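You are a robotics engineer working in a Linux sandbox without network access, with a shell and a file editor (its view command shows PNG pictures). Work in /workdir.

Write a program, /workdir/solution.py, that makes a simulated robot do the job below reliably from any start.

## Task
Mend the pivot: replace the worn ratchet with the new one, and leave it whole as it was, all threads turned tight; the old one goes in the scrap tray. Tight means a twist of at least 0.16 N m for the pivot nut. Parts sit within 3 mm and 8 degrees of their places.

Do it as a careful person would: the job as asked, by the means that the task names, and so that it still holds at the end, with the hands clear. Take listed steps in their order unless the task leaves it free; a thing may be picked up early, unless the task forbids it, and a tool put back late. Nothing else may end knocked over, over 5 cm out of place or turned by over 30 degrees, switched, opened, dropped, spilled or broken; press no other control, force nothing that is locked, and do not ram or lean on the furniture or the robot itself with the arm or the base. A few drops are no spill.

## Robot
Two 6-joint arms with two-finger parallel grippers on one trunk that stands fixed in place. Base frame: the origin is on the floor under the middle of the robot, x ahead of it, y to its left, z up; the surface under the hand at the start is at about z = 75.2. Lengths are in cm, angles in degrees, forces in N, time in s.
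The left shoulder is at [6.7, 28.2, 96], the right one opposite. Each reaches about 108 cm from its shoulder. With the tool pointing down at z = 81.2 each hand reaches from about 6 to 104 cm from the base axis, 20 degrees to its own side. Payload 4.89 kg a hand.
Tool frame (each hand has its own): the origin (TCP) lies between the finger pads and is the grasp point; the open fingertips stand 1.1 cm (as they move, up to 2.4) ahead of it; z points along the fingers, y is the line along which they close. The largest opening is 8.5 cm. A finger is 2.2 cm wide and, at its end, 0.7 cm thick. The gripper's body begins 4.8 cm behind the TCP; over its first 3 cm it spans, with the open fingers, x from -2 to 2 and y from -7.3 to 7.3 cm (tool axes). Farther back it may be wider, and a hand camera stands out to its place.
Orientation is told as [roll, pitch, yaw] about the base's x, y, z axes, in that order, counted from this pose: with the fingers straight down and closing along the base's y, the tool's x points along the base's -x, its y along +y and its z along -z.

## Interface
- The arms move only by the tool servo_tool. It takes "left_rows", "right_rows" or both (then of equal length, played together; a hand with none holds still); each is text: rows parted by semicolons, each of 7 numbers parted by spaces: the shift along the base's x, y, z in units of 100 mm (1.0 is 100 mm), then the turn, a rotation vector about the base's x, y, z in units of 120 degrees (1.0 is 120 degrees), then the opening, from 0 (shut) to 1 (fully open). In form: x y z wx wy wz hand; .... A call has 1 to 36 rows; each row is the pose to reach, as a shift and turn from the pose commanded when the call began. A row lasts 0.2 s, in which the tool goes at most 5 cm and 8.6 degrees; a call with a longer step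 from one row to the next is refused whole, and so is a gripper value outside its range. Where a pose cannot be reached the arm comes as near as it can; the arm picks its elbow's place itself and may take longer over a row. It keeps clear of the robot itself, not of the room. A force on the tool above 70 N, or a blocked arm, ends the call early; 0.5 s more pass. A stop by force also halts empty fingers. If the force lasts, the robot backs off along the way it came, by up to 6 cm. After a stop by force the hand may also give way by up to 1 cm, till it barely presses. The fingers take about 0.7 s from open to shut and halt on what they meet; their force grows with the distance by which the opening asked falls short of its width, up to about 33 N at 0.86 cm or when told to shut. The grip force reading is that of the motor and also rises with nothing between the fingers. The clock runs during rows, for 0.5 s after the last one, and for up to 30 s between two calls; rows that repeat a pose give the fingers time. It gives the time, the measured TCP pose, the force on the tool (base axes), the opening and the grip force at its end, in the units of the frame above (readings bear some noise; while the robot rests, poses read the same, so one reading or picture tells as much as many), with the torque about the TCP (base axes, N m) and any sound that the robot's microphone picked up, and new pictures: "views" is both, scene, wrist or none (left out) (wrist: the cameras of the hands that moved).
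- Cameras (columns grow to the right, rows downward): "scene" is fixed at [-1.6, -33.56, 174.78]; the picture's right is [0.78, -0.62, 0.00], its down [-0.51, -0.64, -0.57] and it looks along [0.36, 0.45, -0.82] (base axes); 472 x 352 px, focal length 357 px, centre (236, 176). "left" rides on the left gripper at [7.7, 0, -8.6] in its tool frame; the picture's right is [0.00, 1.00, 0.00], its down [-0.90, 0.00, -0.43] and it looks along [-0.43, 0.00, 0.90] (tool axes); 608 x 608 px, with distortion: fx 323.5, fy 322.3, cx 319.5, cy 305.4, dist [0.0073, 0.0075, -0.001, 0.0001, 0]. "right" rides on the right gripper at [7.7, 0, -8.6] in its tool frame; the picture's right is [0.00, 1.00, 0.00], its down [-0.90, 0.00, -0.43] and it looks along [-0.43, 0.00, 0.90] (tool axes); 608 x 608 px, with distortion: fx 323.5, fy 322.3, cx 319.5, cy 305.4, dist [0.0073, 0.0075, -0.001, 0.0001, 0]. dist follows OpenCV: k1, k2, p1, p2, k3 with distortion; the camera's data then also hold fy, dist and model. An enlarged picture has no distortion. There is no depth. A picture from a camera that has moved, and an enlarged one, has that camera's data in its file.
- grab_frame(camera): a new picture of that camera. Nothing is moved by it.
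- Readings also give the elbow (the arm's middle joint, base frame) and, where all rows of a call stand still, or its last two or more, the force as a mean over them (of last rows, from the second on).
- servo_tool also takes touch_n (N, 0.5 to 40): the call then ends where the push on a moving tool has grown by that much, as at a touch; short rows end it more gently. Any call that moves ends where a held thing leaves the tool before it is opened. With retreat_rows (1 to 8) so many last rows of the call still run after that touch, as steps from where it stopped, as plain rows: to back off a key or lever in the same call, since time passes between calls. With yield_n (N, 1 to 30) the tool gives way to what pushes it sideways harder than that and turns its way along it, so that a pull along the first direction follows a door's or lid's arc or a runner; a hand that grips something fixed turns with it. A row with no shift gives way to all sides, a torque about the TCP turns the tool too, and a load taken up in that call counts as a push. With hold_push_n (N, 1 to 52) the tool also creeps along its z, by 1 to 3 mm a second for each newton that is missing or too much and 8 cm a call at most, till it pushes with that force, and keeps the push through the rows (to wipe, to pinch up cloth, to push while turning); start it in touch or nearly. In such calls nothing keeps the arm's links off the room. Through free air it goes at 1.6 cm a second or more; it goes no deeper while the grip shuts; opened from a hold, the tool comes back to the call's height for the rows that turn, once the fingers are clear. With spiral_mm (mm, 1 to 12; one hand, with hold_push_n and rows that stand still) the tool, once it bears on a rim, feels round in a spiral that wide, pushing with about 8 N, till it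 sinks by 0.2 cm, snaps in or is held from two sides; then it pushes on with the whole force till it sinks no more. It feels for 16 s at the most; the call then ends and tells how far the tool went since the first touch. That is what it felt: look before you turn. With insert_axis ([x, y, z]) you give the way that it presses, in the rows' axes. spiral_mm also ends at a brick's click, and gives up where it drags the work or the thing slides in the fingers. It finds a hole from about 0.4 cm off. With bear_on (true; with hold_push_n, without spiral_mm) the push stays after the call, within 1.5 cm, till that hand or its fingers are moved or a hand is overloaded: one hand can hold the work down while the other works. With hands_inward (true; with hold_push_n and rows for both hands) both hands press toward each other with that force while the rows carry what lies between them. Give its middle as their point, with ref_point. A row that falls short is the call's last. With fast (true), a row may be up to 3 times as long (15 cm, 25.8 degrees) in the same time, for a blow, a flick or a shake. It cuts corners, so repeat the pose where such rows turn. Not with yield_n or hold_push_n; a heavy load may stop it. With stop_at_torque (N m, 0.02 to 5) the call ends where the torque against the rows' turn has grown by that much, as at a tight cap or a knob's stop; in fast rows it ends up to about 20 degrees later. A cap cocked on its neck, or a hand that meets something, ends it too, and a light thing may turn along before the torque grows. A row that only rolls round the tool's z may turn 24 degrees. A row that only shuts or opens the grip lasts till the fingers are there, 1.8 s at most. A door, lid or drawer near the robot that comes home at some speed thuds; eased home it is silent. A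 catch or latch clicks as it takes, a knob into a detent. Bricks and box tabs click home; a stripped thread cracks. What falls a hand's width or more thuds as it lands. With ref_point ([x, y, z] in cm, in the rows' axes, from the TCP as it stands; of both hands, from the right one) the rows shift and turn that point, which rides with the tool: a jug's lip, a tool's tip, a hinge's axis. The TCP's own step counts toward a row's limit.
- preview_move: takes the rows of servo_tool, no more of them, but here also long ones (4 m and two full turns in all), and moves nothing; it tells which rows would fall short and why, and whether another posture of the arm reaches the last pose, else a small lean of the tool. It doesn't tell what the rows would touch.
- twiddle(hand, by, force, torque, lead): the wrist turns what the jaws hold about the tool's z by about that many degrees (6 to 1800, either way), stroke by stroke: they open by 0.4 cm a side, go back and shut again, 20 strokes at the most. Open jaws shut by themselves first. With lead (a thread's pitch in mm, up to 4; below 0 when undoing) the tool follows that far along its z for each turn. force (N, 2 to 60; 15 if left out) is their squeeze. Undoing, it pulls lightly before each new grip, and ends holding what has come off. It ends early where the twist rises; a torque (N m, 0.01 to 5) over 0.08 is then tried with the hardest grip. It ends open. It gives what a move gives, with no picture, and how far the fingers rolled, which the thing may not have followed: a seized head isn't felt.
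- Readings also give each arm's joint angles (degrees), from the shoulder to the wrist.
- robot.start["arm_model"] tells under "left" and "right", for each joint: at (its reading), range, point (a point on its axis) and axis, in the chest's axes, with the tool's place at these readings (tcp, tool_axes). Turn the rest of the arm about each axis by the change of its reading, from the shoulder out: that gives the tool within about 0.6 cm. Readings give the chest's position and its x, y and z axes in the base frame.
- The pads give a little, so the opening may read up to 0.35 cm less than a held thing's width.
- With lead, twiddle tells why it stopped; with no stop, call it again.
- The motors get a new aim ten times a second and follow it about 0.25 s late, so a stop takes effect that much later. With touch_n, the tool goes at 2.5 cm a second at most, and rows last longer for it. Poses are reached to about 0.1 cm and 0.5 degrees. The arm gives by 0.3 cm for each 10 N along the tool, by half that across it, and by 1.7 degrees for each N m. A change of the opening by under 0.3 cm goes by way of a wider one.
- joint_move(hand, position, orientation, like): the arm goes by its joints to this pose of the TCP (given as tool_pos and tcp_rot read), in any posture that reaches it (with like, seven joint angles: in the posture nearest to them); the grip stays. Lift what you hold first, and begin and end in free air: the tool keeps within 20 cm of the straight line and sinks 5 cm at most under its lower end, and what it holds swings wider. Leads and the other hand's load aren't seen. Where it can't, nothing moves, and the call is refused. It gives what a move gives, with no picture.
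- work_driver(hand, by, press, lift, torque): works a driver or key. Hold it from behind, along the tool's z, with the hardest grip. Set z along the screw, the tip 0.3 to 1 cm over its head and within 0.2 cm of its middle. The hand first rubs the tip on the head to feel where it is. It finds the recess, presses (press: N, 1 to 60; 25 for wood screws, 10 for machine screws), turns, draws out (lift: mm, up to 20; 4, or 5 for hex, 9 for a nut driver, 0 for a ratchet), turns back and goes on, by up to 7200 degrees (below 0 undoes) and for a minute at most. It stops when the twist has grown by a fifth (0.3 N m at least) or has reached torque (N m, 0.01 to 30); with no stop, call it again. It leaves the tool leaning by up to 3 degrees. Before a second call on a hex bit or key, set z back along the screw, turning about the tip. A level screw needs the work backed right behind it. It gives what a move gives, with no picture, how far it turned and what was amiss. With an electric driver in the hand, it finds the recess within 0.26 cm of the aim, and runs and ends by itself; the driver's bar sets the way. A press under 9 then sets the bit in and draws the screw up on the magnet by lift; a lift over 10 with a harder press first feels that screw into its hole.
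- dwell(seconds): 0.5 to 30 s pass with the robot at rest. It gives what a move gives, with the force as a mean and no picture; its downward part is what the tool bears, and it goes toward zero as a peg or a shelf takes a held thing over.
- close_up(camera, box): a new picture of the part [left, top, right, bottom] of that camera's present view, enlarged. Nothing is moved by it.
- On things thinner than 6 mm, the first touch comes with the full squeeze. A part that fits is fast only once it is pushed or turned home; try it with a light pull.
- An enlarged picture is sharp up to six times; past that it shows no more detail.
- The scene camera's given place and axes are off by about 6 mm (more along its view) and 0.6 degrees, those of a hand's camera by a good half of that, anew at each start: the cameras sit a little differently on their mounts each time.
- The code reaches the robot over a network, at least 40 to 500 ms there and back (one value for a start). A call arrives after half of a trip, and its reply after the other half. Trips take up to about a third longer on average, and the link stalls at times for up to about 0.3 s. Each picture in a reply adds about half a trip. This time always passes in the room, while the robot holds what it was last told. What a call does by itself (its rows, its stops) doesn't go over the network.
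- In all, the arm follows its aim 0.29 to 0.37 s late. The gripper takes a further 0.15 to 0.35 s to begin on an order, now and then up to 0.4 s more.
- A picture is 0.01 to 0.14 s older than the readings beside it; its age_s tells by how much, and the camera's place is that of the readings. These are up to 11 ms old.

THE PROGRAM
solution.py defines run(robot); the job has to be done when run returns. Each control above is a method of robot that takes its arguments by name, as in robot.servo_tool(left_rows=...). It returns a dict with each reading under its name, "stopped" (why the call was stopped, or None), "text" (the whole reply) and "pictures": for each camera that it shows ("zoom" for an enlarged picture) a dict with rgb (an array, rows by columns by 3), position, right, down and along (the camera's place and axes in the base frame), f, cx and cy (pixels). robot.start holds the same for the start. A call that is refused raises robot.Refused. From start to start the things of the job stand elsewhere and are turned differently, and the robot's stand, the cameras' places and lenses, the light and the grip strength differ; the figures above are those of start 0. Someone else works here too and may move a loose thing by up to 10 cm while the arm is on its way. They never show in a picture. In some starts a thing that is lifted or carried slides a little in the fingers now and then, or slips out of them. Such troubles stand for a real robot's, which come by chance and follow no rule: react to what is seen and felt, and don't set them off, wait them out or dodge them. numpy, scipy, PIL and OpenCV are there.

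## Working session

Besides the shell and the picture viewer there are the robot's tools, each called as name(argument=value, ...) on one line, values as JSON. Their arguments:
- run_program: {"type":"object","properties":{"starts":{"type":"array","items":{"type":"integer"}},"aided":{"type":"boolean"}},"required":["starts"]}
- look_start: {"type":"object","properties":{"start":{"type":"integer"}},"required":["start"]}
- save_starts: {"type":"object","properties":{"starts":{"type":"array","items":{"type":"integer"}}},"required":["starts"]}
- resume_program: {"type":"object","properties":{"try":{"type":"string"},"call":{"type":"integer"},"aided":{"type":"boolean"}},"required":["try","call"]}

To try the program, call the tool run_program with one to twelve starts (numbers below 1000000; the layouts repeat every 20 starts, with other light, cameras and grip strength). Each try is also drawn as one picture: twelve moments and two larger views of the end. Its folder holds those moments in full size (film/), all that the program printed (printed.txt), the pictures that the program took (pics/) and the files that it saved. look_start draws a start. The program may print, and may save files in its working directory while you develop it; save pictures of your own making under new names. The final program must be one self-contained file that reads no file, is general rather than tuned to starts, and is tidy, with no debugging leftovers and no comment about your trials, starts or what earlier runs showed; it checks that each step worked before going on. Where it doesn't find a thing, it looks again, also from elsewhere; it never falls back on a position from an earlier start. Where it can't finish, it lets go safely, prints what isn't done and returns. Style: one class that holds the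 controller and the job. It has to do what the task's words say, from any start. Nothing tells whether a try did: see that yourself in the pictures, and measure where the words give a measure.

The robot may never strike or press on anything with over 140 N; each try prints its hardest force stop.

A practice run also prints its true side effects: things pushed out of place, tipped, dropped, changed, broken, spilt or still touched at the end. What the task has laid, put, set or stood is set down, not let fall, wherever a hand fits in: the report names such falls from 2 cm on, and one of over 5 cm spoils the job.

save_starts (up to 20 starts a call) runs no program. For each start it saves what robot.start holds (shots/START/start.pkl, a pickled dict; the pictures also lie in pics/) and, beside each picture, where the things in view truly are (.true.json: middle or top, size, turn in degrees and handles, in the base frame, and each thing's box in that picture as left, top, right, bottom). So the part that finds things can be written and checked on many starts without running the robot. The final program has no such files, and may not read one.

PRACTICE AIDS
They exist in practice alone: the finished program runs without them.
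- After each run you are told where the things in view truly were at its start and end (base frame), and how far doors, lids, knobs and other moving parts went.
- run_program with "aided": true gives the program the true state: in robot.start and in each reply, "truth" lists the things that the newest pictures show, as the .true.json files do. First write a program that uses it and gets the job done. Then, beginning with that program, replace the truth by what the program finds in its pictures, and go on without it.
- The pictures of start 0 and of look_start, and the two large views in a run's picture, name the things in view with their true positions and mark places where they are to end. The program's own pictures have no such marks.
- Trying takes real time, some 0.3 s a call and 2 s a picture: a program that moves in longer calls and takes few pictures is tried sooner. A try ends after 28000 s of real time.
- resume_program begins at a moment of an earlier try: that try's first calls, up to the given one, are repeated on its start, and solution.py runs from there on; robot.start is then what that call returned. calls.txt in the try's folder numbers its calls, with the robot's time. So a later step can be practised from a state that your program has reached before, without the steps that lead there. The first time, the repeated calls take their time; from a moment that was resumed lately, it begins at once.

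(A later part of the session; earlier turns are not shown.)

```bash
cd /workdir; cat dev/p2_motion.py; cat dev/p9_run.py; cat dev/build.sh; cat dev/s8.py; cat dev/hooks.py
```

```text
    # ------------------------------------------------------------------ motion

    def call(self, control, **arguments):
        try:
            reply = getattr(self.robot, control)(**arguments)
        except self.robot.Refused as refusal:
            raise RuntimeError(f"the robot refused: {refusal}") from refusal
        self.reading.update(reply)
        return reply

    def tool(self, hand):
        roll, pitch, yaw = self.reading[f"{hand}_tcp_rot"]
        return self.tool_frame(self.offset[hand] + self.reading[f"{hand}_tool_pos"], yaw, pitch, roll)

    def wound(self, hand):
        """How far the wrist is turned from the middle of its range, anticlockwise from above."""
        return SIDE[hand] * self.reading[f"{hand}_joint angles"][6]

    @staticmethod
    def step_between(origin, pose):
        turn = Rotation.from_matrix(pose[:3, :3] @ origin[:3, :3].T)
        return np.append(pose[:3, 3] - origin[:3, 3], turn.as_rotvec(degrees=True))

    def stepped(self, pose, step):
        turn = Rotation.from_rotvec(step[3:], degrees=True).as_matrix()
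        return self.frame(pose[:3, 3] + step[:3], turn @ pose[:3, :3])

    def send(self, hand, steps, **options):
        """Run rows, each a shift and a turn. Returns whether a touch or a twist ended them.

        The arm scatters round its aim, so rows are counted from an estimate of that aim,
        which follows the readings slowly, and not from the last reading."""
        steps = np.asarray(steps, float)
        rows = np.column_stack([steps / [10, 10, 10, 120, 120, 120],
                                np.full(len(steps), self.opening[hand] / FULL_OPENING)])
        text = ";".join(" ".join(f"{value:.5f}" for value in row) for row in rows)
        stopped = self.call("servo_tool", **{f"{hand}_rows": text}, **options)["stopped"]
        if self.held[hand]:
            self.last_seen[self.held[hand]] = self.tool(hand)[:3, 3]
        aim = self.stepped(self.aim[hand], steps[-1])
        miss = self.step_between(aim, self.tool(hand))
        if stopped or np.linalg.norm(miss[:3]) > 0.6 or np.linalg.norm(miss[3:]) > 3.0:
            aim = self.tool(hand)
        elif steps.any() and np.linalg.norm(self.reading[f"{hand}_ft_force"]) < 2.0:
            aim = self.stepped(aim, 0.25 * miss)
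        self.aim[hand] = aim
        if stopped and not any(words in stopped for words in ASKED_STOPS):
            raise RuntimeError(stopped)
        return bool(stopped)

    def slide(self, hand, shift, pace, **options):
        """Shift the tool at pace cm a row. Returns whether a touch ended the move."""
        count = int(np.clip(np.ceil(np.linalg.norm(shift) / pace), 1, 36))
        return self.send(hand, np.linspace(np.zeros(6), np.append(shift, np.zeros(3)), count + 1)[1:], **options)

    def rise(self, hand, height, pace=3.0, **options):
        return self.slide(hand, (0, 0, height), pace, **options)

    def line(self, hand, goal, pace):
        """Tool poses on the way to the goal, at most pace cm and 7 degrees apart."""
        first, last = (np.append(pose[:3, 3], self.angles(pose)) for pose in (self.aim[hand], goal))
        wound_yaw = self.wound(hand) - SIDE[hand] * self.reading[f"{hand}_joint angles"][0]
        first[5] = wound_yaw + self.wrap(first[5] - wound_yaw)
        count = max(np.linalg.norm(last[:3] - first[:3]) / pace, np.linalg.norm(last[3:] - first[3:]) / 7.0, 1)
        return [self.tool_frame(step[:3], step[5], step[4], step[3])
                for step in np.linspace(first, last, int(np.ceil(count)) + 1)[1:]]

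    def follow(self, hand, poses, **options):
        """Pass through the poses, one a row. Returns whether a touch ended the move."""
        while poses:
            steps = np.array([self.step_between(self.aim[hand], pose) for pose in poses[:36]])
            count = max(1, np.cumprod(np.linalg.norm(steps[:, 3:], axis=1) < 168.0).sum())
            if self.send(hand, steps[:count], **options):
                return True
            if np.linalg.norm(self.tool(hand)[:3, 3] - poses[count - 1][:3, 3]) > 2.0:
                raise RuntimeError(f"the {hand} hand cannot go that way")
            poses = poses[count:]
        return False

    def move(self, hand, goal, pace=3.0, **options):
        """Go straight to the goal at pace cm a row. Returns whether a touch ended the move."""
        for _ in range(2):
            if self.follow(hand, self.line(hand, goal, pace), **options):
                return True
            if np.linalg.norm(self.tool(hand)[:3, 3] - goal[:3, 3]) < 0.4:
                return False
            self.aim[hand] = self.tool(hand)
        raise RuntimeError(f"the {hand} hand does not reach its goal")

    def set_fingers(self, hand, opening):
        self.opening[hand] = min(opening, FULL_OPENING)
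        self.send(hand, np.zeros((1, 6)))

    def travel(self, hand, goal):
        """Go to the goal, with the other hand out of the way."""
        for other in SIDE:
            if other != hand:
                self.rest(other)
        self.hop(hand, goal)

    def hop(self, hand, goal):
        """Go over the helmet to the goal; near the bench and in a tight place, go by touch."""
        step, level = self.step_between(self.tool(hand), goal), self.travel_z()
        if np.linalg.norm(np.cross(step[:3], goal[:3, 2])) > 2.0 or np.linalg.norm(step[3:]) > 5:
            if self.held[hand]:
                self.carry(hand, goal)
            else:
                self.withdraw(hand)
                if goal[2, 3] < level - 1.5:
                    self.move(hand, self.frame((0, 0, level - goal[2, 3])) @ goal)
        tight = goal[2, 3] < self.board_z + RUN_IN or goal[2, 3] < level - 8.0 and (
            self.lean(goal) > ASKEW or self.room(hand, goal, self.opening[hand]) < 2.5)
        if self.move(hand, goal, **({"pace": 1.0, "touch_n": 8.0} if tight else {})):
            raise RuntimeError(f"the {hand} hand met something on its way down")

    def carry(self, hand, goal):
        """Take the held part to over the goal without a halt, and low, so that it cannot fall far."""
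        if self.lean(self.aim[hand]) > ASKEW:
            self.withdraw(hand)
            self.move(hand, self.tool_frame(self.aim[hand][:3, 3], self.angles(self.aim[hand])[2]))
        track = [self.lowered(hand, pose) for pose in [self.aim[hand]] + self.line(hand, goal, 1.0)]
        for pose, level in zip(track, maximum_filter1d([pose[2, 3] for pose in track], 5)):
            pose[2, 3] = level
        track[0][2, 3] = max(track[0][2, 3], self.aim[hand][2, 3])
        track[-1][2, 3] = max(track[-1][2, 3], goal[2, 3])
        track.insert(0, self.aim[hand])
        steps = np.array([self.step_between(*pair) for pair in zip(track, track[1:])])
        rows = np.maximum(np.linalg.norm(steps[:, :3], axis=1) / 4.4, np.linalg.norm(steps[:, 3:], axis=1) / 8.0)
        rows[0] = np.ceil(rows[0] - 0.1)
        ends, poses = np.cumsum(rows), []
        for row in np.append(np.arange(1.0, ends[-1]), ends[-1]):
            leg = np.searchsorted(ends, row)
            poses.append(self.stepped(track[leg + 1], steps[leg] * (row - ends[leg]) / max(rows[leg], 1e-6)))
        self.follow(hand, poses)

    def withdraw(self, hand):
        """Lift a hand to the travelling level; a leaning one first backs out along its axis."""
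        tool = self.tool(hand)
        short = self.board_z + RUN_IN + 2.0 - tool[2, 3]
        if self.lean(tool) > ASKEW and short > 0.5:
            self.slide(hand, short * tool[:3, 2] / tool[2, 2], 1.5)
        short = self.travel_z() - self.tool(hand)[2, 3]
        if short > 1.5:
            self.rise(hand, short)

    def rest(self, hand):
        """Bring a hand to its own side, high over the bench."""
        middle = 0.0 if self.pivot is None else self.pivot[1, 3]
        aside = max(32.0, SIDE[hand] * middle + 28.0)
        here = self.tool(hand)[:3, 3]
        if SIDE[hand] * here[1] < aside - 2.0 or here[2] < self.travel_z() + 3.0:
            self.hop(hand, self.tool_frame((36.0, SIDE[hand] * aside, self.travel_z() + 8.0), 0.0))

    def grip(self, hand, name, pose):
        """Shut the fingers on a part that has that pose, and check that they hold it."""
        self.set_fingers(hand, 0.0)
        if not self.spans(hand, name, edgewise=self.lean(pose) > STEEP):
            self.set_fingers(hand, max(WIDTH[name], self.reading[f"{hand}_opening"]) + 1.0)
            raise RuntimeError(f"the fingers did not close on the {name}")
        self.held[hand] = name
        self.last_seen[name] = pose[:3, 3]
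        self.hold[hand] = np.linalg.inv(self.tool(hand)) @ pose
        self.hold[hand][1, 3] = 0.0

    def release(self, hand):
        self.set_fingers(hand, self.reading[f"{hand}_opening"] + 1.1)
        self.held[hand] = None

    def spans(self, hand, name, edgewise=False):
        """Whether the fingers stand as far apart as the part is wide or long, or else thick."""
        least = THICK[name] if edgewise else 0.9 * WIDTH[name]
        return least - 0.25 < self.reading[f"{hand}_opening"] < WIDTH[name] / 2 + EXTENT[name] + 0.35

    def holds(self, hand):
        """Whether the part that the hand took is still between its fingers."""
        return self.held[hand] is not None and self.spans(hand, self.held[hand], edgewise=True)

    def askew(self, hand):
        """Whether the held part sits in the fingers so that it cannot go on the stud."""
        name, hold = self.held[hand], self.hold[hand]
        return (self.lean(hold) > ASKEW or not self.spans(hand, name)
                or name == CARRIER and abs(hold[1, 0]) > 0.5 or name == NUT and abs(hold[0, 3]) > 0.45)


def run(robot):
    PivotMender(robot).mend()
#!/bin/bash
# build.sh SCRIPT  -> development solution.py ; build.sh -> final
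cd /workdir
parts="dev/p1_head.py dev/p2_motion.py dev/p3_vision.py dev/p4_find.py"
[ -f dev/p5_job.py ] && parts="$parts dev/p5_job.py"
cat $parts > dev/all.py
if [ -n "$1" ]; then cat dev/all.py dev/hooks.py dev/$1.py > solution.py; else cat dev/all.py dev/p9_run.py > solution.py; fi
python3 -m py_compile solution.py && wc -l solution.py
BUDGET = 1000
TRIES = 12
WATCH = False
ALL = ('pivot nut', 'pivot cover', 'visor carrier', 'damper ring', 'new ratchet', 'worn ratchet')
def script(m):
    rng = np.random.default_rng(int(abs(m.reading['right_tool_pos'][0] * 1000 + m.lens['right']['rgb'].sum())) + SEED)
    carry, follow, st = m.carry, m.follow, dict(on=False, last=-9, n=0)
    def carry2(hand, goal):
        st['n'] += 1
        far = np.linalg.norm(goal[:2, 3] - m.tool(hand)[:2, 3]) > 15
        st['on'] = far and st['n'] - st['last'] > 1 and rng.random() < P_DROP
        try: carry(hand, goal)
        finally: st['on'] = False
    def follow2(hand, poses, **k):
        if not st['on']: return follow(hand, poses, **k)
        st['on'] = False; st['last'] = st['n']; name = m.held[hand]
        cutat = int(rng.integers(0, len(poses) - 1)); poses = poses[:cutat + 3][:20]; cutat = min(cutat, len(poses) - 1)
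        rows = [np.append(m.step_between(m.aim[hand], p) / [10, 10, 10, 120, 120, 120], 0.0 if i < cutat else min(1, (m.reading[hand + '_opening'] + 2.5) / 8.5)) for i, p in enumerate(poses)]
        m.call('servo_tool', **{hand + '_rows': ';'.join(' '.join(f'{v:.5f}' for v in r) for r in rows)})
        m.aim[hand] = m.tool(hand); m.last_seen[name] = m.tool(hand)[:3, 3]; m.held[hand] = None
        m.opening[hand] = m.reading[hand + '_opening']
        print('DROP', name, 'from', (poses[min(cutat + 1, len(poses) - 1)][:3, 3] - m.pivot[:3, 3]).round(0))
        raise RuntimeError(f'let go of the {name} on purpose')
    m.carry, m.follow = carry2, follow2
    try: whole(m)
    finally: tell(m, names=ALL)
P_DROP, SEED = 0.45, 2


# ======================= development hooks (not part of the final program) =======================
import pickle, time, traceback
np.set_printoptions(precision=3, suppress=True, linewidth=200)
WATCH = False; LOUD = False
class Budget(BaseException): pass
say = print
LOG = open('log.txt', 'w', buffering=1)
def print(*a, **k):
    say(*a, file=LOG)
    if LOUD and a and isinstance(a[0], str) and a[0].startswith(('Trying again', 'Not done', 'Done')): say(*[str(x)[:110] for x in a])
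class Spy:
    def __init__(s, robot, budget):
        s.r = robot; s.start = dict(robot.start); s.Refused = robot.Refused; s.n = 0; s.budget = budget; s.truth = {}; s.clock = 0; s.m = None; s.t0 = time.time()
        if 'left' not in s.start.get('pictures', {}) or 'scene' not in s.start['pictures']:
            s0 = pickle.load(open('/workdir/shots/0/start.pkl', 'rb')); s.start['pictures'] = s0['pictures']; s.start.setdefault('arm_model', s0['arm_model'])
            if 'left_tool_pos' not in s.start: s.start.update({k: v for k, v in robot.dwell(seconds=0.5).items() if k != 'pictures'})
    def __getattr__(s, name):
        def f(**k):
            s.n += 1
            if s.n > s.budget: raise Budget()
            o = getattr(s.r, name)(**k)
            s.clock = o.get('clock', s.clock)
            t = o.get('truth')
            if t:
                if isinstance(t, dict): t = t.get('things', t)
                s.truth = {x['name']: x for x in t}
            if name not in ('grab_frame', 'close_up'):
                h = k.get('hand') or ('left' if 'left_rows' in k else 'right')
                extra = {a: b for a, b in k.items() if not a.endswith('_rows') and a != 'hand'}
                print(f"#{s.n} t={s.clock:.0f} {name[:5]} {h[0]}", o[h+'_tool_pos'], o[h+'_tcp_rot'], 'F', o[h+'_ft_force'], 'T', o[h+'_wrist_torque'], 'o', o[h+'_opening'], 'g', o[h+'_grip_force'], extra or '', ('STOP ' + (o['stopped'][:30] + ' touch' if ASKED_STOPS[0] in o['stopped'] else o['stopped'])) if o['stopped'] else '',
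                      {a: b for a, b in o.items() if not a.startswith(('left', 'right', 'chest', 'stop')) and a not in ('clock', 'text', 'pictures', 'truth')} or '')
            else: s.last_picture = list(o['pictures'].values())[0]
            return o
        return f
def fmt(p): return f"{p[:3,3]} hd {PivotMender.heading(p):.1f} tilt {np.degrees(p[:2,2]).round(1)}"
class Dev(PivotMender):
    def look(s, hand, point=None, span=None):
        v = super().look(hand, point, span); v.n = s.robot.n
        pic = dict(s.robot.last_picture); ok, jpg = cv2.imencode('.png', pic.pop('rgb'))
        pickle.dump(dict(pic=pic, png=jpg, hand=hand, mount=s.mount[hand], pivot=s.pivot, stack=list(s.stack), white=s.white[hand], truth=s.robot.truth), open(f'v{v.n:03d}.pkl', 'wb'))
        return v
    def match(s, view, name, pose, reach, spins=(0.0,), cell=0.04):
        r = super().match(view, name, pose, reach, spins, cell); s.last_match = r[0]
        return r
    def refine(s, views, name, pose, spread, reach=0.12):
        r = super().refine(views, name, pose, spread, reach); v = views[-1]
        t = s.robot.truth.get(name)
        inhand = s.held[v.hand] == name
        print(f"   see v{[w.n for w in views]} {name}: match {getattr(s,'last_match',0):.2f} support {r[0]:.2f}", fmt(r[1]), ('in tool ' + fmt(np.linalg.inv(v.tool @ s.frame((0,0,0), POINTING_DOWN)) @ r[1])) if inhand else '', ('truth', t['centre'], t['yaw'], t['tilt']) if t else '')
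        im = np.clip(v.image[..., ::-1], 0, 255).astype(np.uint8).copy()
        p = s.edges(name, s.apply(np.linalg.inv(r[1]), v.camera[:3, 3]))[0]
        for u in s.project(v, s.apply(r[1], p)): cv2.circle(im, (int(u[0]*8), int(u[1]*8)), 8, (255, 0, 255), -1, cv2.LINE_AA, 3)
        cv2.putText(im, f"{name} {r[0]:.2f}", (5, 55), 0, .8, (0, 255, 255), 2)
        cv2.imwrite(f"o{v.n:03d}.jpg", im)
        return r
    def guesses(s, view, name, point, reach, before):
        t=time.process_time(); r = super().guesses(view, name, point, reach, before); tr = s.robot.truth.get(name)
        print(f'   guesses v{view.n} ref {before and before.n} {name} at', (point - s.pivot[:3, 3]).round(1), len(r), f'cpu {time.process_time()-t:.1f}', ('truth', (tr['centre'] - s.pivot[:3, 3]).round(1), tr['tilt']) if tr else ''); return r
    def recognise(s, hand, name, point, reach, before):
        r = super().recognise(hand, name, point, reach, before); tr = s.robot.truth.get(name)
        if r is not None: print('   RECOGNISED', name, s.middle(name, r).round(1), 'lean', round(s.lean(r)), ('truth', tr['centre'], tr['tilt']) if tr else '')
        return r
    def changes(s, before, now):
        r = super().changes(before, now); print(f'   changes v{before.n} v{now.n}', [(p - s.pivot[:3, 3])[:2].round().tolist() for p in r[:8]]); return r
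    def search(s, name):
        try: r = super().search(name); s.misses = 0; return r
        except RuntimeError as e:
            s.misses = getattr(s, 'misses', 0) + 1
            if s.misses >= 3: raise ValueError(str(e))
            raise
    def save(s):
        pickle.dump({k: v for k, v in vars(s).items() if k not in ('robot', 'reading', 'bench', 'overviews') and not callable(v)}, open(f'state{s.robot.n:03d}.pkl', 'wb'))
        print(f'== state{s.robot.n:03d} real {time.time()-s.robot.t0:.0f}s stack', s.stack, 'held', s.held, 'pivot', fmt(s.pivot) if s.pivot is not None else None)
    def calibrate(s, hand):
        super().calibrate(hand)
        d = np.linalg.inv(s.frame(CAMERA_PLACE, CAMERA_AXES)) @ s.mount[hand]
        print('mount', hand, d[:3, 3], Rotation.from_matrix(d[:3, :3]).as_rotvec(degrees=True), 'offset', s.offset[hand], 'top', s.apply(s.pivot, (0, 0, 3.8))); s.save()
    def turn_nut(s, *a, **k):
        r = super().turn_nut(*a, **k)
        if WATCH: tell(s)
        return r
    def twist(s, hand):
        r = super().twist(hand); print('   twist', round(r, 3), 'height', round(s.nut_height, 3)); return r
    def feel(s, hand, point, yaw, doubt):
        r = super().feel(hand, point, yaw, doubt); print('   felt', round(r - point[2], 3)); return r
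    def fit(s, hand, name):
        super().fit(hand, name); print('   fitted', name, 'seat', SEAT[name], s.apply(np.linalg.inv(s.pivot), (s.tool(hand) @ s.hold[hand])[:3, 3]))
    def plan_grip(s, view, name, pose):
        r = super().plan_grip(view, name, pose); print('   plan', name, pose[:3, 3] - s.pivot[:3, 3], r.hand, round(r.yaw), round(r.slant), r.shift); return r
    def plan_parking(s, hand, name):
        r = super().plan_parking(hand, name); print('   parking', name, r[0] - s.pivot[:3, 3], r[1]); return r
    def restore(s, f):
        d = pickle.load(open('/workdir/runs/' + f, 'rb')); d.pop('last_match', None); d.pop('near_stud', None); d.pop('aim', None); vars(s).update(d); s.aim = {h: s.tool(h) for h in SIDE}
def tell(m, hand='right', names=('green helmet', 'pivot nut')):
    m.robot.grab_frame(camera='scene')
    print('   TRUTH', [(n, m.robot.truth[n]['centre'], m.robot.truth[n]['yaw'], m.robot.truth[n]['tilt']) for n in names if n in m.robot.truth])
def whole(m, first=0, last=99):
    for i, (text, step, *args) in enumerate(m.steps()):
        if first <= i <= last:
            print(f'===== step {i}: {text}')
            m.persist(step, *args); m.save()
    for h in SIDE: m.rest(h)
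def run(robot):
    spy = Spy(robot, BUDGET); m = Dev(spy)
    try: script(m)
    except Budget: say('BUDGET EXHAUSTED')
    except Exception as e: traceback.print_exc(file=LOG); say('EXC', repr(e))
    say('real', time.time() - spy.t0, 'clock', spy.clock, 'calls', spy.n)
```

```bash
cd /workdir; cat dev/p3_vision.py
```

```text
    # ------------------------------------------------------------------ pictures

    @staticmethod
    def white_of(rgb):
        """The colour that bright grey things have in this camera."""
        pixels = rgb.reshape(-1, 3).astype(float)
        most, least = pixels.max(axis=1), pixels.min(axis=1)
        grey = (most - least < 0.3 * most) & (most > np.median(most)) & (most < 250)
        return np.median(pixels[grey], axis=0) if grey.sum() > 100 else np.full(3, 170.0)

    def view_of(self, hand, picture):
        """A picture with the pose of the tool and of the calibrated camera."""
        turn = np.column_stack([picture[key] for key in ("right", "down", "along")]) @ CAMERA_AXES.T
        tool = self.frame(np.asarray(picture["position"]) - turn @ CAMERA_PLACE, turn)
        return SimpleNamespace(
            hand=hand, tool=tool, camera=tool @ self.mount[hand],
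            image=(picture["rgb"] * (170.0 / self.white[hand])).astype(np.float32),
            focal=np.array([picture["f"], picture.get("fy", picture["f"])]),
            centre=np.array([picture["cx"], picture["cy"]]) - 0.5,
            dist=np.asarray(picture.get("dist", np.zeros(5)), float))

    def look(self, hand, point=None, span=None):
        """A new picture; with a point, enlarged to show about span cm around it."""
        if point is None:
            picture = self.robot.grab_frame(camera=hand)["pictures"][hand]
        else:
            lens = self.lens[hand]
            seen = self.apply(np.linalg.inv(self.tool(hand) @ self.mount[hand]), point)
            middle = lens["f"] * seen[:2] / seen[2] + [lens["cx"], lens["cy"]]
            size = np.array(lens["rgb"].shape[1::-1])
            width = int(np.clip(lens["f"] * span / seen[2], 100, size.min()))
            left, top = (int(v) for v in np.clip(middle - width / 2, 0, size - width))
            picture = self.robot.close_up(
                camera=hand, box=[left, top, left + width, top + width])["pictures"]["zoom"]
        view = self.view_of(hand, picture)
        self.offset[hand] += 0.3 * (view.tool[:3, 3] - self.tool(hand)[:3, 3])
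        return view

    @staticmethod
    def project(view, points):
        seen = (np.asarray(points) - view.camera[:3, 3]) @ view.camera[:3, :3]
        depth = np.maximum(seen[..., 2], 0.1)
        x, y = np.clip(seen[..., 0] / depth, -3, 3), np.clip(seen[..., 1] / depth, -3, 3)
        k1, k2, p1, p2, k3 = view.dist
        r2 = x * x + y * y
        gain = 1 + r2 * (k1 + r2 * (k2 + r2 * k3))
        bent = np.stack([x * gain + 2 * p1 * x * y + p2 * (r2 + 2 * x * x),
                         y * gain + 2 * p2 * x * y + p1 * (r2 + 2 * y * y)], axis=-1)
        return bent * view.focal + view.centre

    @staticmethod
    def on_level(view, pixel, z):
        """Where the ray through a pixel meets the level z."""
        flat = cv2.undistortPoints(
            ((np.reshape(pixel, (-1, 1, 2)) - view.centre) / view.focal), np.eye(3), view.dist)[:, 0]
        rays = np.column_stack([flat, np.ones(len(flat))]) @ view.camera[:3, :3].T
        points = view.camera[:3, 3] + rays * (z - view.camera[2, 3]) / np.minimum(rays[:, 2:], -0.05)
        return points.reshape(np.shape(pixel)[:-1] + (3,))

    def grain(self, view, point):
        """The size of a pixel at the point."""
        return float(max(1.0, (point - view.camera[:3, 3]) @ view.camera[:3, 2]) / view.focal[0])

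    def flatten(self, view, plane, half, cell):
        """The picture as it lies on the plane's x (columns) and y (rows); black where unseen."""
        ticks = np.arange(-round(half / cell), round(half / cell) + 1) * cell
        x, y = np.meshgrid(ticks, ticks)
        pixels = self.project(view, self.apply(plane, np.stack([x, y, 0 * x], axis=-1)))
        blur = 0.4 * cell / self.grain(view, plane[:3, 3])
        image = cv2.GaussianBlur(view.image, (0, 0), min(blur, 6.0)) if blur > 0.5 else view.image
        return cv2.remap(image, pixels.astype(np.float32), None, cv2.INTER_LINEAR)

    @staticmethod
    def coloured(image, colour):
        """Mask of the pixels of a named colour."""
        r, g, b = (image[..., i] + 4.0 for i in range(3))
        if colour == "red":
            return (r > 2.0 * g) & (r > 1.9 * b) & (g < 1.35 * b) & (r > 45)
        if colour == "green":
            return (g > 1.35 * r) & (g > 1.25 * b) & (g > 28)
        if colour == "yellow":
            return (r > 2.2 * b) & (g > 1.9 * b) & (g > 0.7 * r)
        if colour == "brown":
            return (r > 1.2 * g) & (r < 1.9 * g) & (g > 1.15 * b)
        return np.maximum(np.maximum(r, g), b) < 1.25 * np.minimum(np.minimum(r, g), b)

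    @staticmethod
    def blobs(mask, least):
        """The connected patches of a mask as arrays of pixels, largest first."""
        count, labels, stats, _ = cv2.connectedComponentsWithStats(mask.astype(np.uint8))
        order = sorted(range(1, count), key=lambda i: -stats[i, cv2.CC_STAT_AREA])
        return [np.argwhere(labels == i)[:, ::-1].astype(float)
                for i in order[:30] if stats[i, cv2.CC_STAT_AREA] >= least]

    # ------------------------------------------------------------------ outlines

    @staticmethod
    def arc(radius, height, count, x=0.0):
        turn = np.linspace(0, 2 * np.pi, count + 1)
        return np.column_stack([x + radius * np.cos(turn), radius * np.sin(turn), 0 * turn + height])

    def rim(self, name):
        """The top outline of a part, counter-clockwise."""
        radius, top = WIDTH[name] / 2, THICK[name]
        if name == NUT:
            return self.arc(radius - 0.025, top, 72)
        if name == WORN:
            return self.arc(radius - 0.1, top, 72)
        if name == NEW:
            depth = TOOTH_DEPTH * np.resize([0, 0, 0.45, 0.97, 1, 0.97, 0.45, 0], 8 * TEETH + 1)
            return self.arc(radius - depth, top, 8 * TEETH)
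        rim = self.arc(radius, top, 72)
        if name == CARRIER:
            half = TAB_WIDTH / 2
            root = np.sqrt(radius ** 2 - half ** 2)
            corners = [(root, -half, top), (TAB_LENGTH, -half, top), (TAB_LENGTH, half, top), (root, half, top)]
            tab = [np.linspace(a, b, 12, endpoint=False) for a, b in zip(corners, corners[1:])]
            rim = np.vstack([corners[3:], rim[rim[:, 0] < root - 0.03], *tab, corners[3:]])
        return rim

    def edges(self, name, eye):
        """Points, tangents and weights of the edges that show from the eye (part frame)."""
        if name != POSTS and eye[2] < THICK[name] / 2:
            mirror, lift = np.array([1, 1, -1]), np.array([0, 0, THICK[name]])
            points, tangents, weights = self.edges(name, eye * mirror + lift)
            return points * mirror + lift, tangents * mirror, weights
        groups = []

        def add(line, share, facing=0):
            points, tangents = (line[1:] + line[:-1]) / 2, line[1:] - line[:-1]
            tangents = tangents / np.linalg.norm(tangents, axis=1, keepdims=True)
            sight = (eye - points) / np.linalg.norm(eye - points, axis=1, keepdims=True)
            keep = facing * (np.cross(tangents, [0, 0, 1]) * sight).sum(axis=1) >= 0.1 * facing
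            groups.append((points[keep], tangents[keep], np.full(keep.sum(), share / len(points))))

        if name == POSTS:
            posts = [(0.0, STUD_RADIUS, self.stack_top() + 0.1, STUD_SHOULDER)]
            add(self.arc(STUD_TIP_RADIUS, STUD_TOP, 32), 0.4)
            add(self.arc(STUD_TIP_RADIUS, STUD_TOP, 32), 0.8, facing=-1)
            if CARRIER not in self.stack:
                posts.append((PIN_OFFSET, PIN_RADIUS, 0.1, PIN_TOP))
                add(self.arc(PIN_RADIUS, PIN_TOP, 32, PIN_OFFSET), 0.7)
            for x, radius, foot, top in posts:
                across = np.cross([0, 0, 1], eye - [x, 0, 0])
                for side in (-radius, radius):
                    edge = [x, 0, 0] + side * across / np.linalg.norm(across)
                    add(np.linspace(edge + [0, 0, max(foot, top - 1.5)], edge + [0, 0, top], 13), 0.4)
        else:
            rim, down = self.rim(name), np.array([0, 0, -THICK[name]])
            frontal = np.clip(1.6 * (eye + down)[2] / np.linalg.norm(eye + down), 0.05, 1.0)
            add(rim, 1.0)
            add(rim + down, 0.6 + 1.2 * (1 - frontal), facing=1)
            for x in (0.0, PIN_OFFSET) if name == CARRIER else (0.0,):
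                add(self.arc(BORE[name], THICK[name], 28, x), frontal ** 2 * (0.5 if name == COVER or x else 0.8))
            across = rim @ np.cross([0, 0, 1], eye)
            for corner in rim[[across.argmin(), across.argmax()]] if frontal < 1.0 else ():
                add(np.linspace(corner, corner + down, 6), 0.25 * (1 - frontal))
        points, tangents, weights = (np.concatenate(column) for column in zip(*groups))
        return points, tangents, weights / weights.sum()

    def edge_field(self, view, origin, half, cell):
        """The edges on the level of a point, as vectors at twice their angle."""
        flat = cv2.GaussianBlur(self.flatten(view, self.frame(origin), half, cell), (0, 0), 0.7)
        slope = cv2.Sobel(flat, cv2.CV_32F, 1, 0) + 1j * cv2.Sobel(flat, cv2.CV_32F, 0, 1)
        energy = (np.abs(slope) ** 2).sum(axis=2).astype(np.float32)
        field = (slope ** 2).sum(axis=2) / (0.5 * energy + 0.7 * cv2.GaussianBlur(energy, (0, 0), 3.0) + 250.0)
        return cv2.GaussianBlur(np.dstack([field.real, field.imag]).astype(np.float32), (0, 0), 0.7)

    def matches(self, view, name, poses, reach, cell, before=None):
        """Slide each pose level within reach to where it is most like the view, leaving out the edges
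        that a view from before shows too. Returns the likenesses with the slid poses, best first."""
        origin = self.apply(poses[0], (0, 0, STUD_TOP if name == POSTS else THICK[name]))
        eye = view.camera[:3, 3] - origin

        def shadow(points):
            points = points - origin
            return (eye + (points - eye) * eye[2] / (eye[2] - points[:, 2:]))[:, :2]

        templates = []
        for pose in poses:
            points, tangents, weights = self.edges(name, self.apply(np.linalg.inv(pose), view.camera[:3, 3]))
            places = shadow(self.apply(pose, points))
            run = (shadow(self.apply(pose, points + 0.01 * tangents)) - places) @ [1, 1j]
            templates.append((places, -np.exp(2j * np.angle(run)) * weights))
        extent = min(max(np.abs(places).max() for places, _ in templates), 12.0) + 1.0
        field = self.edge_field(view, origin, reach + extent, cell)
        if before is not None:
            shared = (field * self.edge_field(before, origin, reach + extent, cell)).sum(axis=2)
            field *= 1.0 - np.clip(1.5 * shared / ((field ** 2).sum(axis=2) + 1e-3), 0.0, 1.0)[..., None]
        steps = int(reach / cell)
        window, found = 2 * steps + 1, []
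        for pose, (places, wanted) in zip(poses, templates):
            corners = np.clip(np.round(places / cell).astype(int) + len(field) // 2 - steps, 0, len(field) - window)
            score = np.zeros((window, window), np.float32)
            for (x, y), w in zip(corners, wanted):
                patch = field[y:y + window, x:x + window]
                score += np.float32(w.real) * patch[..., 0] + np.float32(w.imag) * patch[..., 1]
            row, column = np.unravel_index(score.argmax(), score.shape)
            shift = np.array([column - steps, row - steps, 0]) * cell
            found.append((float(score[row, column]), self.frame(shift) @ pose))
        return sorted(found, key=lambda entry: -entry[0])

    def match(self, view, name, pose, reach, spins=(0.0,), cell=0.04):
        """Best likeness and pose of a part slid within reach and spun about its axis."""
        return self.matches(view, name, [pose @ self.frame(yaw=spin) for spin in spins], reach, cell)[0]

    def snap(self, view, name, pose, reach):
        """For each edge point of the part, the picture's edge within reach of it."""
        points, tangents, weights = self.edges(name, self.apply(np.linalg.inv(pose), view.camera[:3, 3]))
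        grain = self.grain(view, pose[:3, 3])
        pixels = self.project(view, self.apply(pose, points))
        along = self.project(view, self.apply(pose, points + 0.01 * tangents)) - pixels
        along /= np.linalg.norm(along, axis=1, keepdims=True)
        across = along[:, ::-1] * [1, -1]
        width = max(reach / grain, 2.0)
        offsets = np.arange(-np.ceil(2 * width) - 2, np.ceil(2 * width) + 3) / 2
        line = pixels[:, None] + offsets[:, None] * across[:, None]
        image = cv2.GaussianBlur(view.image, (0, 0), 1.0)
        profile = sum(cv2.remap(image, (line + k * along[:, None]).astype(np.float32), None,
                                cv2.INTER_LINEAR, borderMode=cv2.BORDER_REPLICATE) for k in (-2, 0, 2)) / 3
        strength = np.linalg.norm(profile[:, 2:] - profile[:, :-2], axis=2)
        before, peak, after = strength[:, :-2], strength[:, 1:-1], strength[:, 2:]
        offsets = offsets[2:-2]
        merit = peak * (peak >= before) * (peak > after) * np.exp(-(offsets / width) ** 2)
        pick = np.arange(len(points)), merit.argmax(axis=1)
        fine = (after - before)[pick] / (4 * (2 * peak - before - after)[pick].clip(1e-3))
        found = pixels + (offsets[pick[1]] + fine.clip(-0.25, 0.25))[:, None] * across
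        clear = (merit[pick] > 0) * peak[pick] ** 2 / (peak[pick] ** 2 + 4.0)
        return SimpleNamespace(view=view, points=points, found=found, across=across * grain,
                               weights=weights * clear, tolerance=max(0.025, 0.8 * grain))

    def refine(self, views, name, pose, spread, reach=0.12):
        """Fit the pose to the edges in the views; spread is how far each of its six
        numbers may stray. Returns the share of the edges that were found, and the pose."""
        spread, step = np.asarray(spread, float), np.zeros(6)

        def misses(sight, step):
            pixels = self.project(sight.view, self.apply(self.nudged(pose, step), sight.points))
            return ((pixels - sight.found) * sight.across).sum(axis=1) / sight.tolerance

        for band in np.geomspace(reach, 0.05, 4):
            sights = [self.snap(view, name, self.nudged(pose, step), band) for view in views]
            weights = np.concatenate([sight.weights for sight in sights])
            for _ in range(3):
                errors = np.array([np.concatenate([misses(sight, step + probe) for sight in sights])
                                   for probe in np.vstack([np.zeros(6), 1e-3 * np.eye(6)])])
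                slopes = (errors[1:] - errors[0]) / 1e-3
                trust = 100 * weights / (1 + (errors[0] * 0.04 / band) ** 2) ** 2
                step = step - np.linalg.solve((slopes * trust) @ slopes.T + np.diag(spread ** -2),
                                              (slopes * trust) @ errors[0] + step / spread ** 2)
        support = np.mean([sight.weights @ np.exp(-0.5 * misses(sight, step) ** 2) for sight in sights])
        return float(support), self.nudged(pose, step)

    def has_colour(self, view, name, pose):
        """Whether the top face has the part's colour; bare metal and gloss take on any."""
        ring = np.vstack([self.arc(share * WIDTH[name] / 2, THICK[name], 24) for share in (0.5, 0.75)])
        pixels = self.project(view, self.apply(pose, ring)).astype(np.float32)
        face = cv2.remap(view.image, pixels[None], None, cv2.INTER_LINEAR)
        share = {colour: self.coloured(face, colour).mean() for colour in ("yellow", "brown", "grey")}
        if name in (NUT, COVER):
            return share["yellow"] < 0.5
        return share[{RING: "yellow", WORN: "brown"}.get(name, "grey")] > 0.5

    @staticmethod
    def spins(name, known):
        """The turns about its axis that a part has to be tried at."""
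        if name == NEW:
            return np.linspace(-180 / TEETH, 180 / TEETH, 8, endpoint=False)
        if name == CARRIER:
            return np.arange(-20.0, 20.1, 2.0) if known else np.arange(0.0, 360.0, 4.0)
        return (0.0,)

    def attitudes(self, name, point):
        """Poses round a point that cover every way in which a part can lie, lean or stand."""
        spins = np.arange(0.0, 360.0, 20.0) if name == CARRIER else (0.0,)
        turns = [(azimuth, tilt, spin) for tilt in np.arange(0.0, 91.0, 15.0) for spin in spins
                 for azimuth in np.linspace(0, 360, 1 + int(24 * np.sin(np.radians(tilt))), endpoint=False)]
        lower = self.frame((0, 0, -THICK[name] / 2))
        return [self.frame(point, axes) @ lower for axes in Rotation.from_euler("ZYZ", turns, degrees=True).as_matrix()]

    def neighbours(self, name, pose):
        """Poses that are tipped and spun a little from this one."""
        spins = np.arange(-12.0, 13.0, 4.0) if name == CARRIER else self.spins(name, False)[::2]
        return [self.nudged(pose, np.array([0, 0, 0, x, y, spin]))
                for x, y, spin in product((0, -6, 6), (0, -6, 6), spins)]

    def crossing(self, views, points):
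        """Where the rays from each view's camera through its point meet."""
        eyes = np.array([view.camera[:3, 3] for view in views])
        rays = (points - eyes) / np.linalg.norm(points - eyes, axis=1, keepdims=True)
        across = np.eye(3) - rays[:, :, None] * rays[:, None, :]
        return np.linalg.solve(across.sum(axis=0), np.einsum("nij,nj->i", across, eyes))

    def changes(self, before, now):
        """Points on the bench at which two views from one place differ, the clearest first."""
        def shade(image):
            return np.log(cv2.GaussianBlur(image, (0, 0), 0.8) + 15.0)

        def excess(old):
            near = np.ones((5, 5), np.uint8)
            return np.maximum(new - cv2.dilate(old, near), cv2.erode(old, near) - new).max(axis=2)

        pixels = np.moveaxis(np.indices(now.image.shape[1::-1], float), 0, -1).swapaxes(0, 1)
        origins = self.project(before, self.on_level(now, pixels, self.board_z)).astype(np.float32)
        old, new = shade(before.image), shade(now.image)
        new -= np.median(new - old, axis=(0, 1))
        aligned = cv2.remap(old, origins, None, cv2.INTER_LINEAR, borderMode=cv2.BORDER_REPLICATE)
        change = np.clip(np.minimum(excess(old), excess(aligned)) - 0.05, 0.0, 0.2)
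        change[self.coloured(now.image, "green") & self.coloured(before.image, "green")] = 0.0

        half, cell, origin = 32.0, 0.2, np.append(now.tool[:2, 3], self.board_z)
        flat = self.flatten(SimpleNamespace(**{**vars(now), "image": change}), self.frame(origin), half, cell)
        flat = cv2.GaussianBlur(flat, (0, 0), 1.1 / cell)
        flat *= flat == maximum_filter(flat, int(4.0 / cell))
        peaks = []
        while len(peaks) < 8 and flat.max() > 0.003:
            row, column = np.unravel_index(flat.argmax(), flat.shape)
            peaks.append(origin + (column * cell - half, row * cell - half, 0))
            cv2.circle(flat, (int(column), int(row)), int(4.0 / cell), 0.0, cv2.FILLED)
        return peaks
```

```bash
cd /workdir; ls runs | tail -30; cat dev/lg.sh; cat dev/drops.py; cat dev/ed.py; cat dev/off.py; python3 dev/drops.py 030 | head -120
```

```text
026_start30
026_start31
027_start20
027_start23
027_start24
028_start23
029_start0
029_start1
029_start10
029_start11
029_start2
029_start3
029_start4
029_start5
029_start6
029_start7
029_start8
029_start9
030_start0
030_start1
030_start10
030_start11
030_start2
030_start3
030_start4
030_start5
030_start6
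030_start7
030_start8
030_start9
#!/bin/bash
# lg.sh RUN  -> compact log
sed -E -e "s/T \[[^,]*, [^,]*, ([^]]*)\]/Tz \1/" -e "s/servo //" -e "s/stopped in row ([0-9]+) \((right|left) hand\):? ?/r\1 /" -e "s/; the commanded pose is now the measured one//" -e "s/[{}',]//g" -e "s/ +/ /g" /workdir/runs/$1/log.txt | cut -c1-${2:-190}
import sys, re, glob, pickle, numpy as np
run = sys.argv[1]
for d in sorted(glob.glob(f'/workdir/runs/{run}_start*'), key=lambda s: int(s.split('start')[-1])):
    L = open(d + '/log.txt').read().split('\n'); P = None; print(d.split('/')[-1])
    views = sorted(glob.glob(d + '/v*.pkl')); n = 0; out = ''; last = None; cnt = 0
    for i, l in enumerate(L):
        m = re.match(r'#(\d+)', l)
        if m: n = int(m[1])
        m = re.search(r'pivot \[ *([-\d.]+) +([-\d.]+) +([-\d.]+) *\]', l)
        if m and l.startswith('=='): P = np.array([float(x) for x in m.groups()])
        if l.startswith('DROP'):
            name = l[5:l.index(' from')]; where = None
            for f in [f for f in views if int(re.findall(r'v(\d+)', f)[-1]) > n][:14]:
                t = pickle.load(open(f, 'rb'))['truth'].get(name)
                if t: where = ((np.array(t['centre']) - [P[0], P[1], 75.0]).round(1).tolist(), 'tilt', t['tilt']); break
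            out += f'\n  #{n} {l[5:]} -> {where} '; last = None
        elif l.startswith(('Trying again', 'RuntimeError')) and 'on purpose' not in l:
            t = re.sub(r'(Trying again: |RuntimeError: |the |right |stopped in row \d+ )', '', l)[:34]
            if t != last: out += ('\n  ! ' if l.startswith('Run') else ' | ') + t
            else: out += '+'
            last = t
    print(out[1:] if out.startswith('\n') else out)
def sub(f, a, b, count=1):
    s=open(f).read(); assert a in s, (f, a[:60]); open(f,'w').write(s.replace(a,b,count))
def cut(f, start, end, new):
    s=open(f).read(); i=s.index(start); j=s.index(end,i) if end else len(s); open(f,'w').write(s[:i]+new+s[j:])
P1,P2,P3,P4,P5='dev/p1_head.py','dev/p2_motion.py','dev/p3_vision.py','dev/p4_find.py','dev/p5_job.py'
import sys, pickle, time, glob, os
exec(open('/workdir/dev/all.py').read())
np.set_printoptions(precision=3,suppress=True,linewidth=170)
def mender(start=0):
    return PivotMender(SimpleNamespace(start=pickle.load(open(f'/workdir/shots/{start%20}/start.pkl','rb'))))
def load(m,f):
    d=pickle.load(open(f,'rb')); pic=dict(d['pic']); pic['rgb']=cv2.imdecode(d['png'],1); h=d['hand']
    m.mount[h]=d['mount']; m.white[h]=d['white']; m.pivot=d['pivot']; m.stack=d['stack']
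    if m.pivot is not None: m.board_z=m.pivot[2,3]-PLATE_ABOVE_BOARD
    v=m.view_of(h,pic); v.truth=d['truth']; return v
def u8(im): return np.clip(im[...,::-1],0,255).astype(np.uint8).copy()
def grid(ims,cols,size=None):
    if size: ims=[cv2.resize(i,(size,size),interpolation=cv2.INTER_AREA) for i in ims]
    ims=ims+[np.zeros_like(ims[0])]*(-len(ims)%cols)
    cv2.imwrite('/workdir/v/a.png',np.vstack([np.hstack(ims[r:r+cols]) for r in range(0,len(ims),cols)]))
def fmt(p): return f"{p[:3,3]} hd {PivotMender.heading(p):.1f} tilt {np.degrees(p[:2,2]).round(1)}"
030_start0
  #107 pivot nut from [ 10. -30. -16.] -> ([8.4, -26.6, 0.9], 'tilt', 0) 
  #214 damper ring from [  3. -48. -17.] -> ([2.8, -51.8, 0.3], 'tilt', 0) 
030_start1
  #196 new ratchet from [-17. -18.  -7.] -> ([-17.1, -17.6, 2.2], 'tilt', 33) 
  #295 pivot cover from [ -0. -19.  -2.] -> ([-0.2, -20.9, 1.1], 'tilt', 0)  | a finger met something beside pivo
  #353 pivot nut from [ 13. -47. -17.] -> ([13.1, -47.4, 0.5], 'tilt', 0) 
030_start2
  #136 visor carrier from [-0. -4.  9.] -> ([0.2, 1.7, 31.1], 'tilt', 35) 
  #171 damper ring from [  5. -19.  -6.] -> ([-4.7, -16.5, 1.1], 'tilt', 180) 
  #254 damper ring from [  6. -22. -14.] -> ([5.6, -22.9, 0.9], 'tilt', 32)  | damper ring is not where it was. | damper ring is nowhere to be seen. | a finger met something beside damp+++ | damper ring is not where it was. | damper ring is nowhere to be seen. | a finger met something beside damp+
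  ! damper ring is not where it was
030_start3
  #111 pivot nut from [  9. -31. -16.] -> ([7.9, -26.5, 0.9], 'tilt', 0) 
  #145 visor carrier from [  2. -31. -17.] -> ([1.8, -21.5, 1.9], 'tilt', 40)  | a finger met something beside viso
  #216 damper ring from [  4. -38. -17.] -> ([3.0, -34.4, 0.7], 'tilt', 0) 
  #298 visor carrier from [ -3. -27. -13.] -> ([-2.9, -33.1, 0.7], 'tilt', 0) 
030_start4
  #139 visor carrier from [  3. -21.  -2.] -> ([-0.7, -21.5, 1.1], 'tilt', 180) 
  #172 worn ratchet from [-16.  15.  -3.] -> ([-16.7, 15.9, 1.5], 'tilt', 0)  | there is no free place for worn ra
  #197 worn ratchet from [-14.  17.   9.] -> ([-14.5, 17.2, 1.5], 'tilt', 0)  | a finger met something beside worn++++++ | hand cannot go that way.
  ! a finger met something beside worn
030_start5
  #113 pivot nut from [ 11. -39. -16.] -> ([9.9, -34.7, 0.9], 'tilt', 0) 
  #200 new ratchet from [-15. -17.  -4.] -> ([-41.3, -36.2, -74.7], 'tilt', 180)  | new ratchet is not where it was.+
030_start6
  #288 pivot nut from [  4. -10.   5.] -> ([4.8, -14.1, 1.3], 'tilt', 0) 
  #353 pivot nut from [ -5. -32. -17.] -> ([-6.4, -36.2, 0.9], 'tilt', 0) 
030_start7
  #107 pivot nut from [  5. -17.  -1.] -> ([5.1, -17.2, 1.3], 'tilt', 0) 
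  #172 worn ratchet from [-16.  16.  -3.] -> ([-16.8, 15.1, 1.5], 'tilt', 180)  | there is no free place for worn ra++++++++++
030_start8
  #142 visor carrier from [  8. -48. -17.] -> ([12.3, -42.2, 0.3], 'tilt', 0) 
  #430 worn ratchet from [-8.  8.  5.] -> ([-8.9, 13.8, 1.1], 'tilt', 180)  | a finger met something beside worn++++++++++
030_start9
  #124 pivot cover from [ -1. -22.  -9.] -> ([-1.2, -21.4, 1.1], 'tilt', 0) 
  #173 worn ratchet from [-6.  6.  7.] -> ([9.8, 9.6, 1.1], 'tilt', 0)  | (left hand): held thing left tool;
  #233 worn ratchet from [-1. 21. -7.] -> ([0.2, 20.9, 1.1], 'tilt', 180)  | a finger met something beside worn
  #333 damper ring from [  3. -43. -17.] -> ([5.8, -46.6, 0.3], 'tilt', 180) 
  #395 pivot cover from [ -1. -21. -15.] -> ([-1.0, -21.5, 1.1], 'tilt', 0) 
  #434 pivot nut from [0. 0. 7.] -> ([16.5, -16.6, 0.9], 'tilt', 160) 
030_start10
  #109 pivot nut from [  9. -34. -16.] -> ([8.6, -31.1, 0.9], 'tilt', 0) 
  #174 worn ratchet from [-3.  3.  7.] -> ([-235.2, 130.9, -74.7], 'tilt', 0)  | worn ratchet is nowhere to be seen++
030_start11
  #114 pivot nut from [  6. -19.  -5.] -> ([7.7, -15.9, 2.0], 'tilt', 90) 
  #154 pivot cover from [  0. -22.  -9.] -> ([2.3, -30.6, 0.7], 'tilt', 180) 
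  #186 damper ring from [  5. -22. -15.] -> ([4.9, -20.7, 1.6], 'tilt', 27) 
  #225 worn ratchet from [-16.  15.  -2.] -> ([-14.6, 14.8, 1.5], 'tilt', 0)  | a finger met something beside worn | there is no free place for worn ra
  #267 worn ratchet from [-14.  17.   6.] -> ([-17.0, 16.9, 1.5], 'tilt', 0) 
  #348 visor carrier from [  1. -24. -15.] -> ([1.1, -27.6, 1.4], 'tilt', 167) 
```

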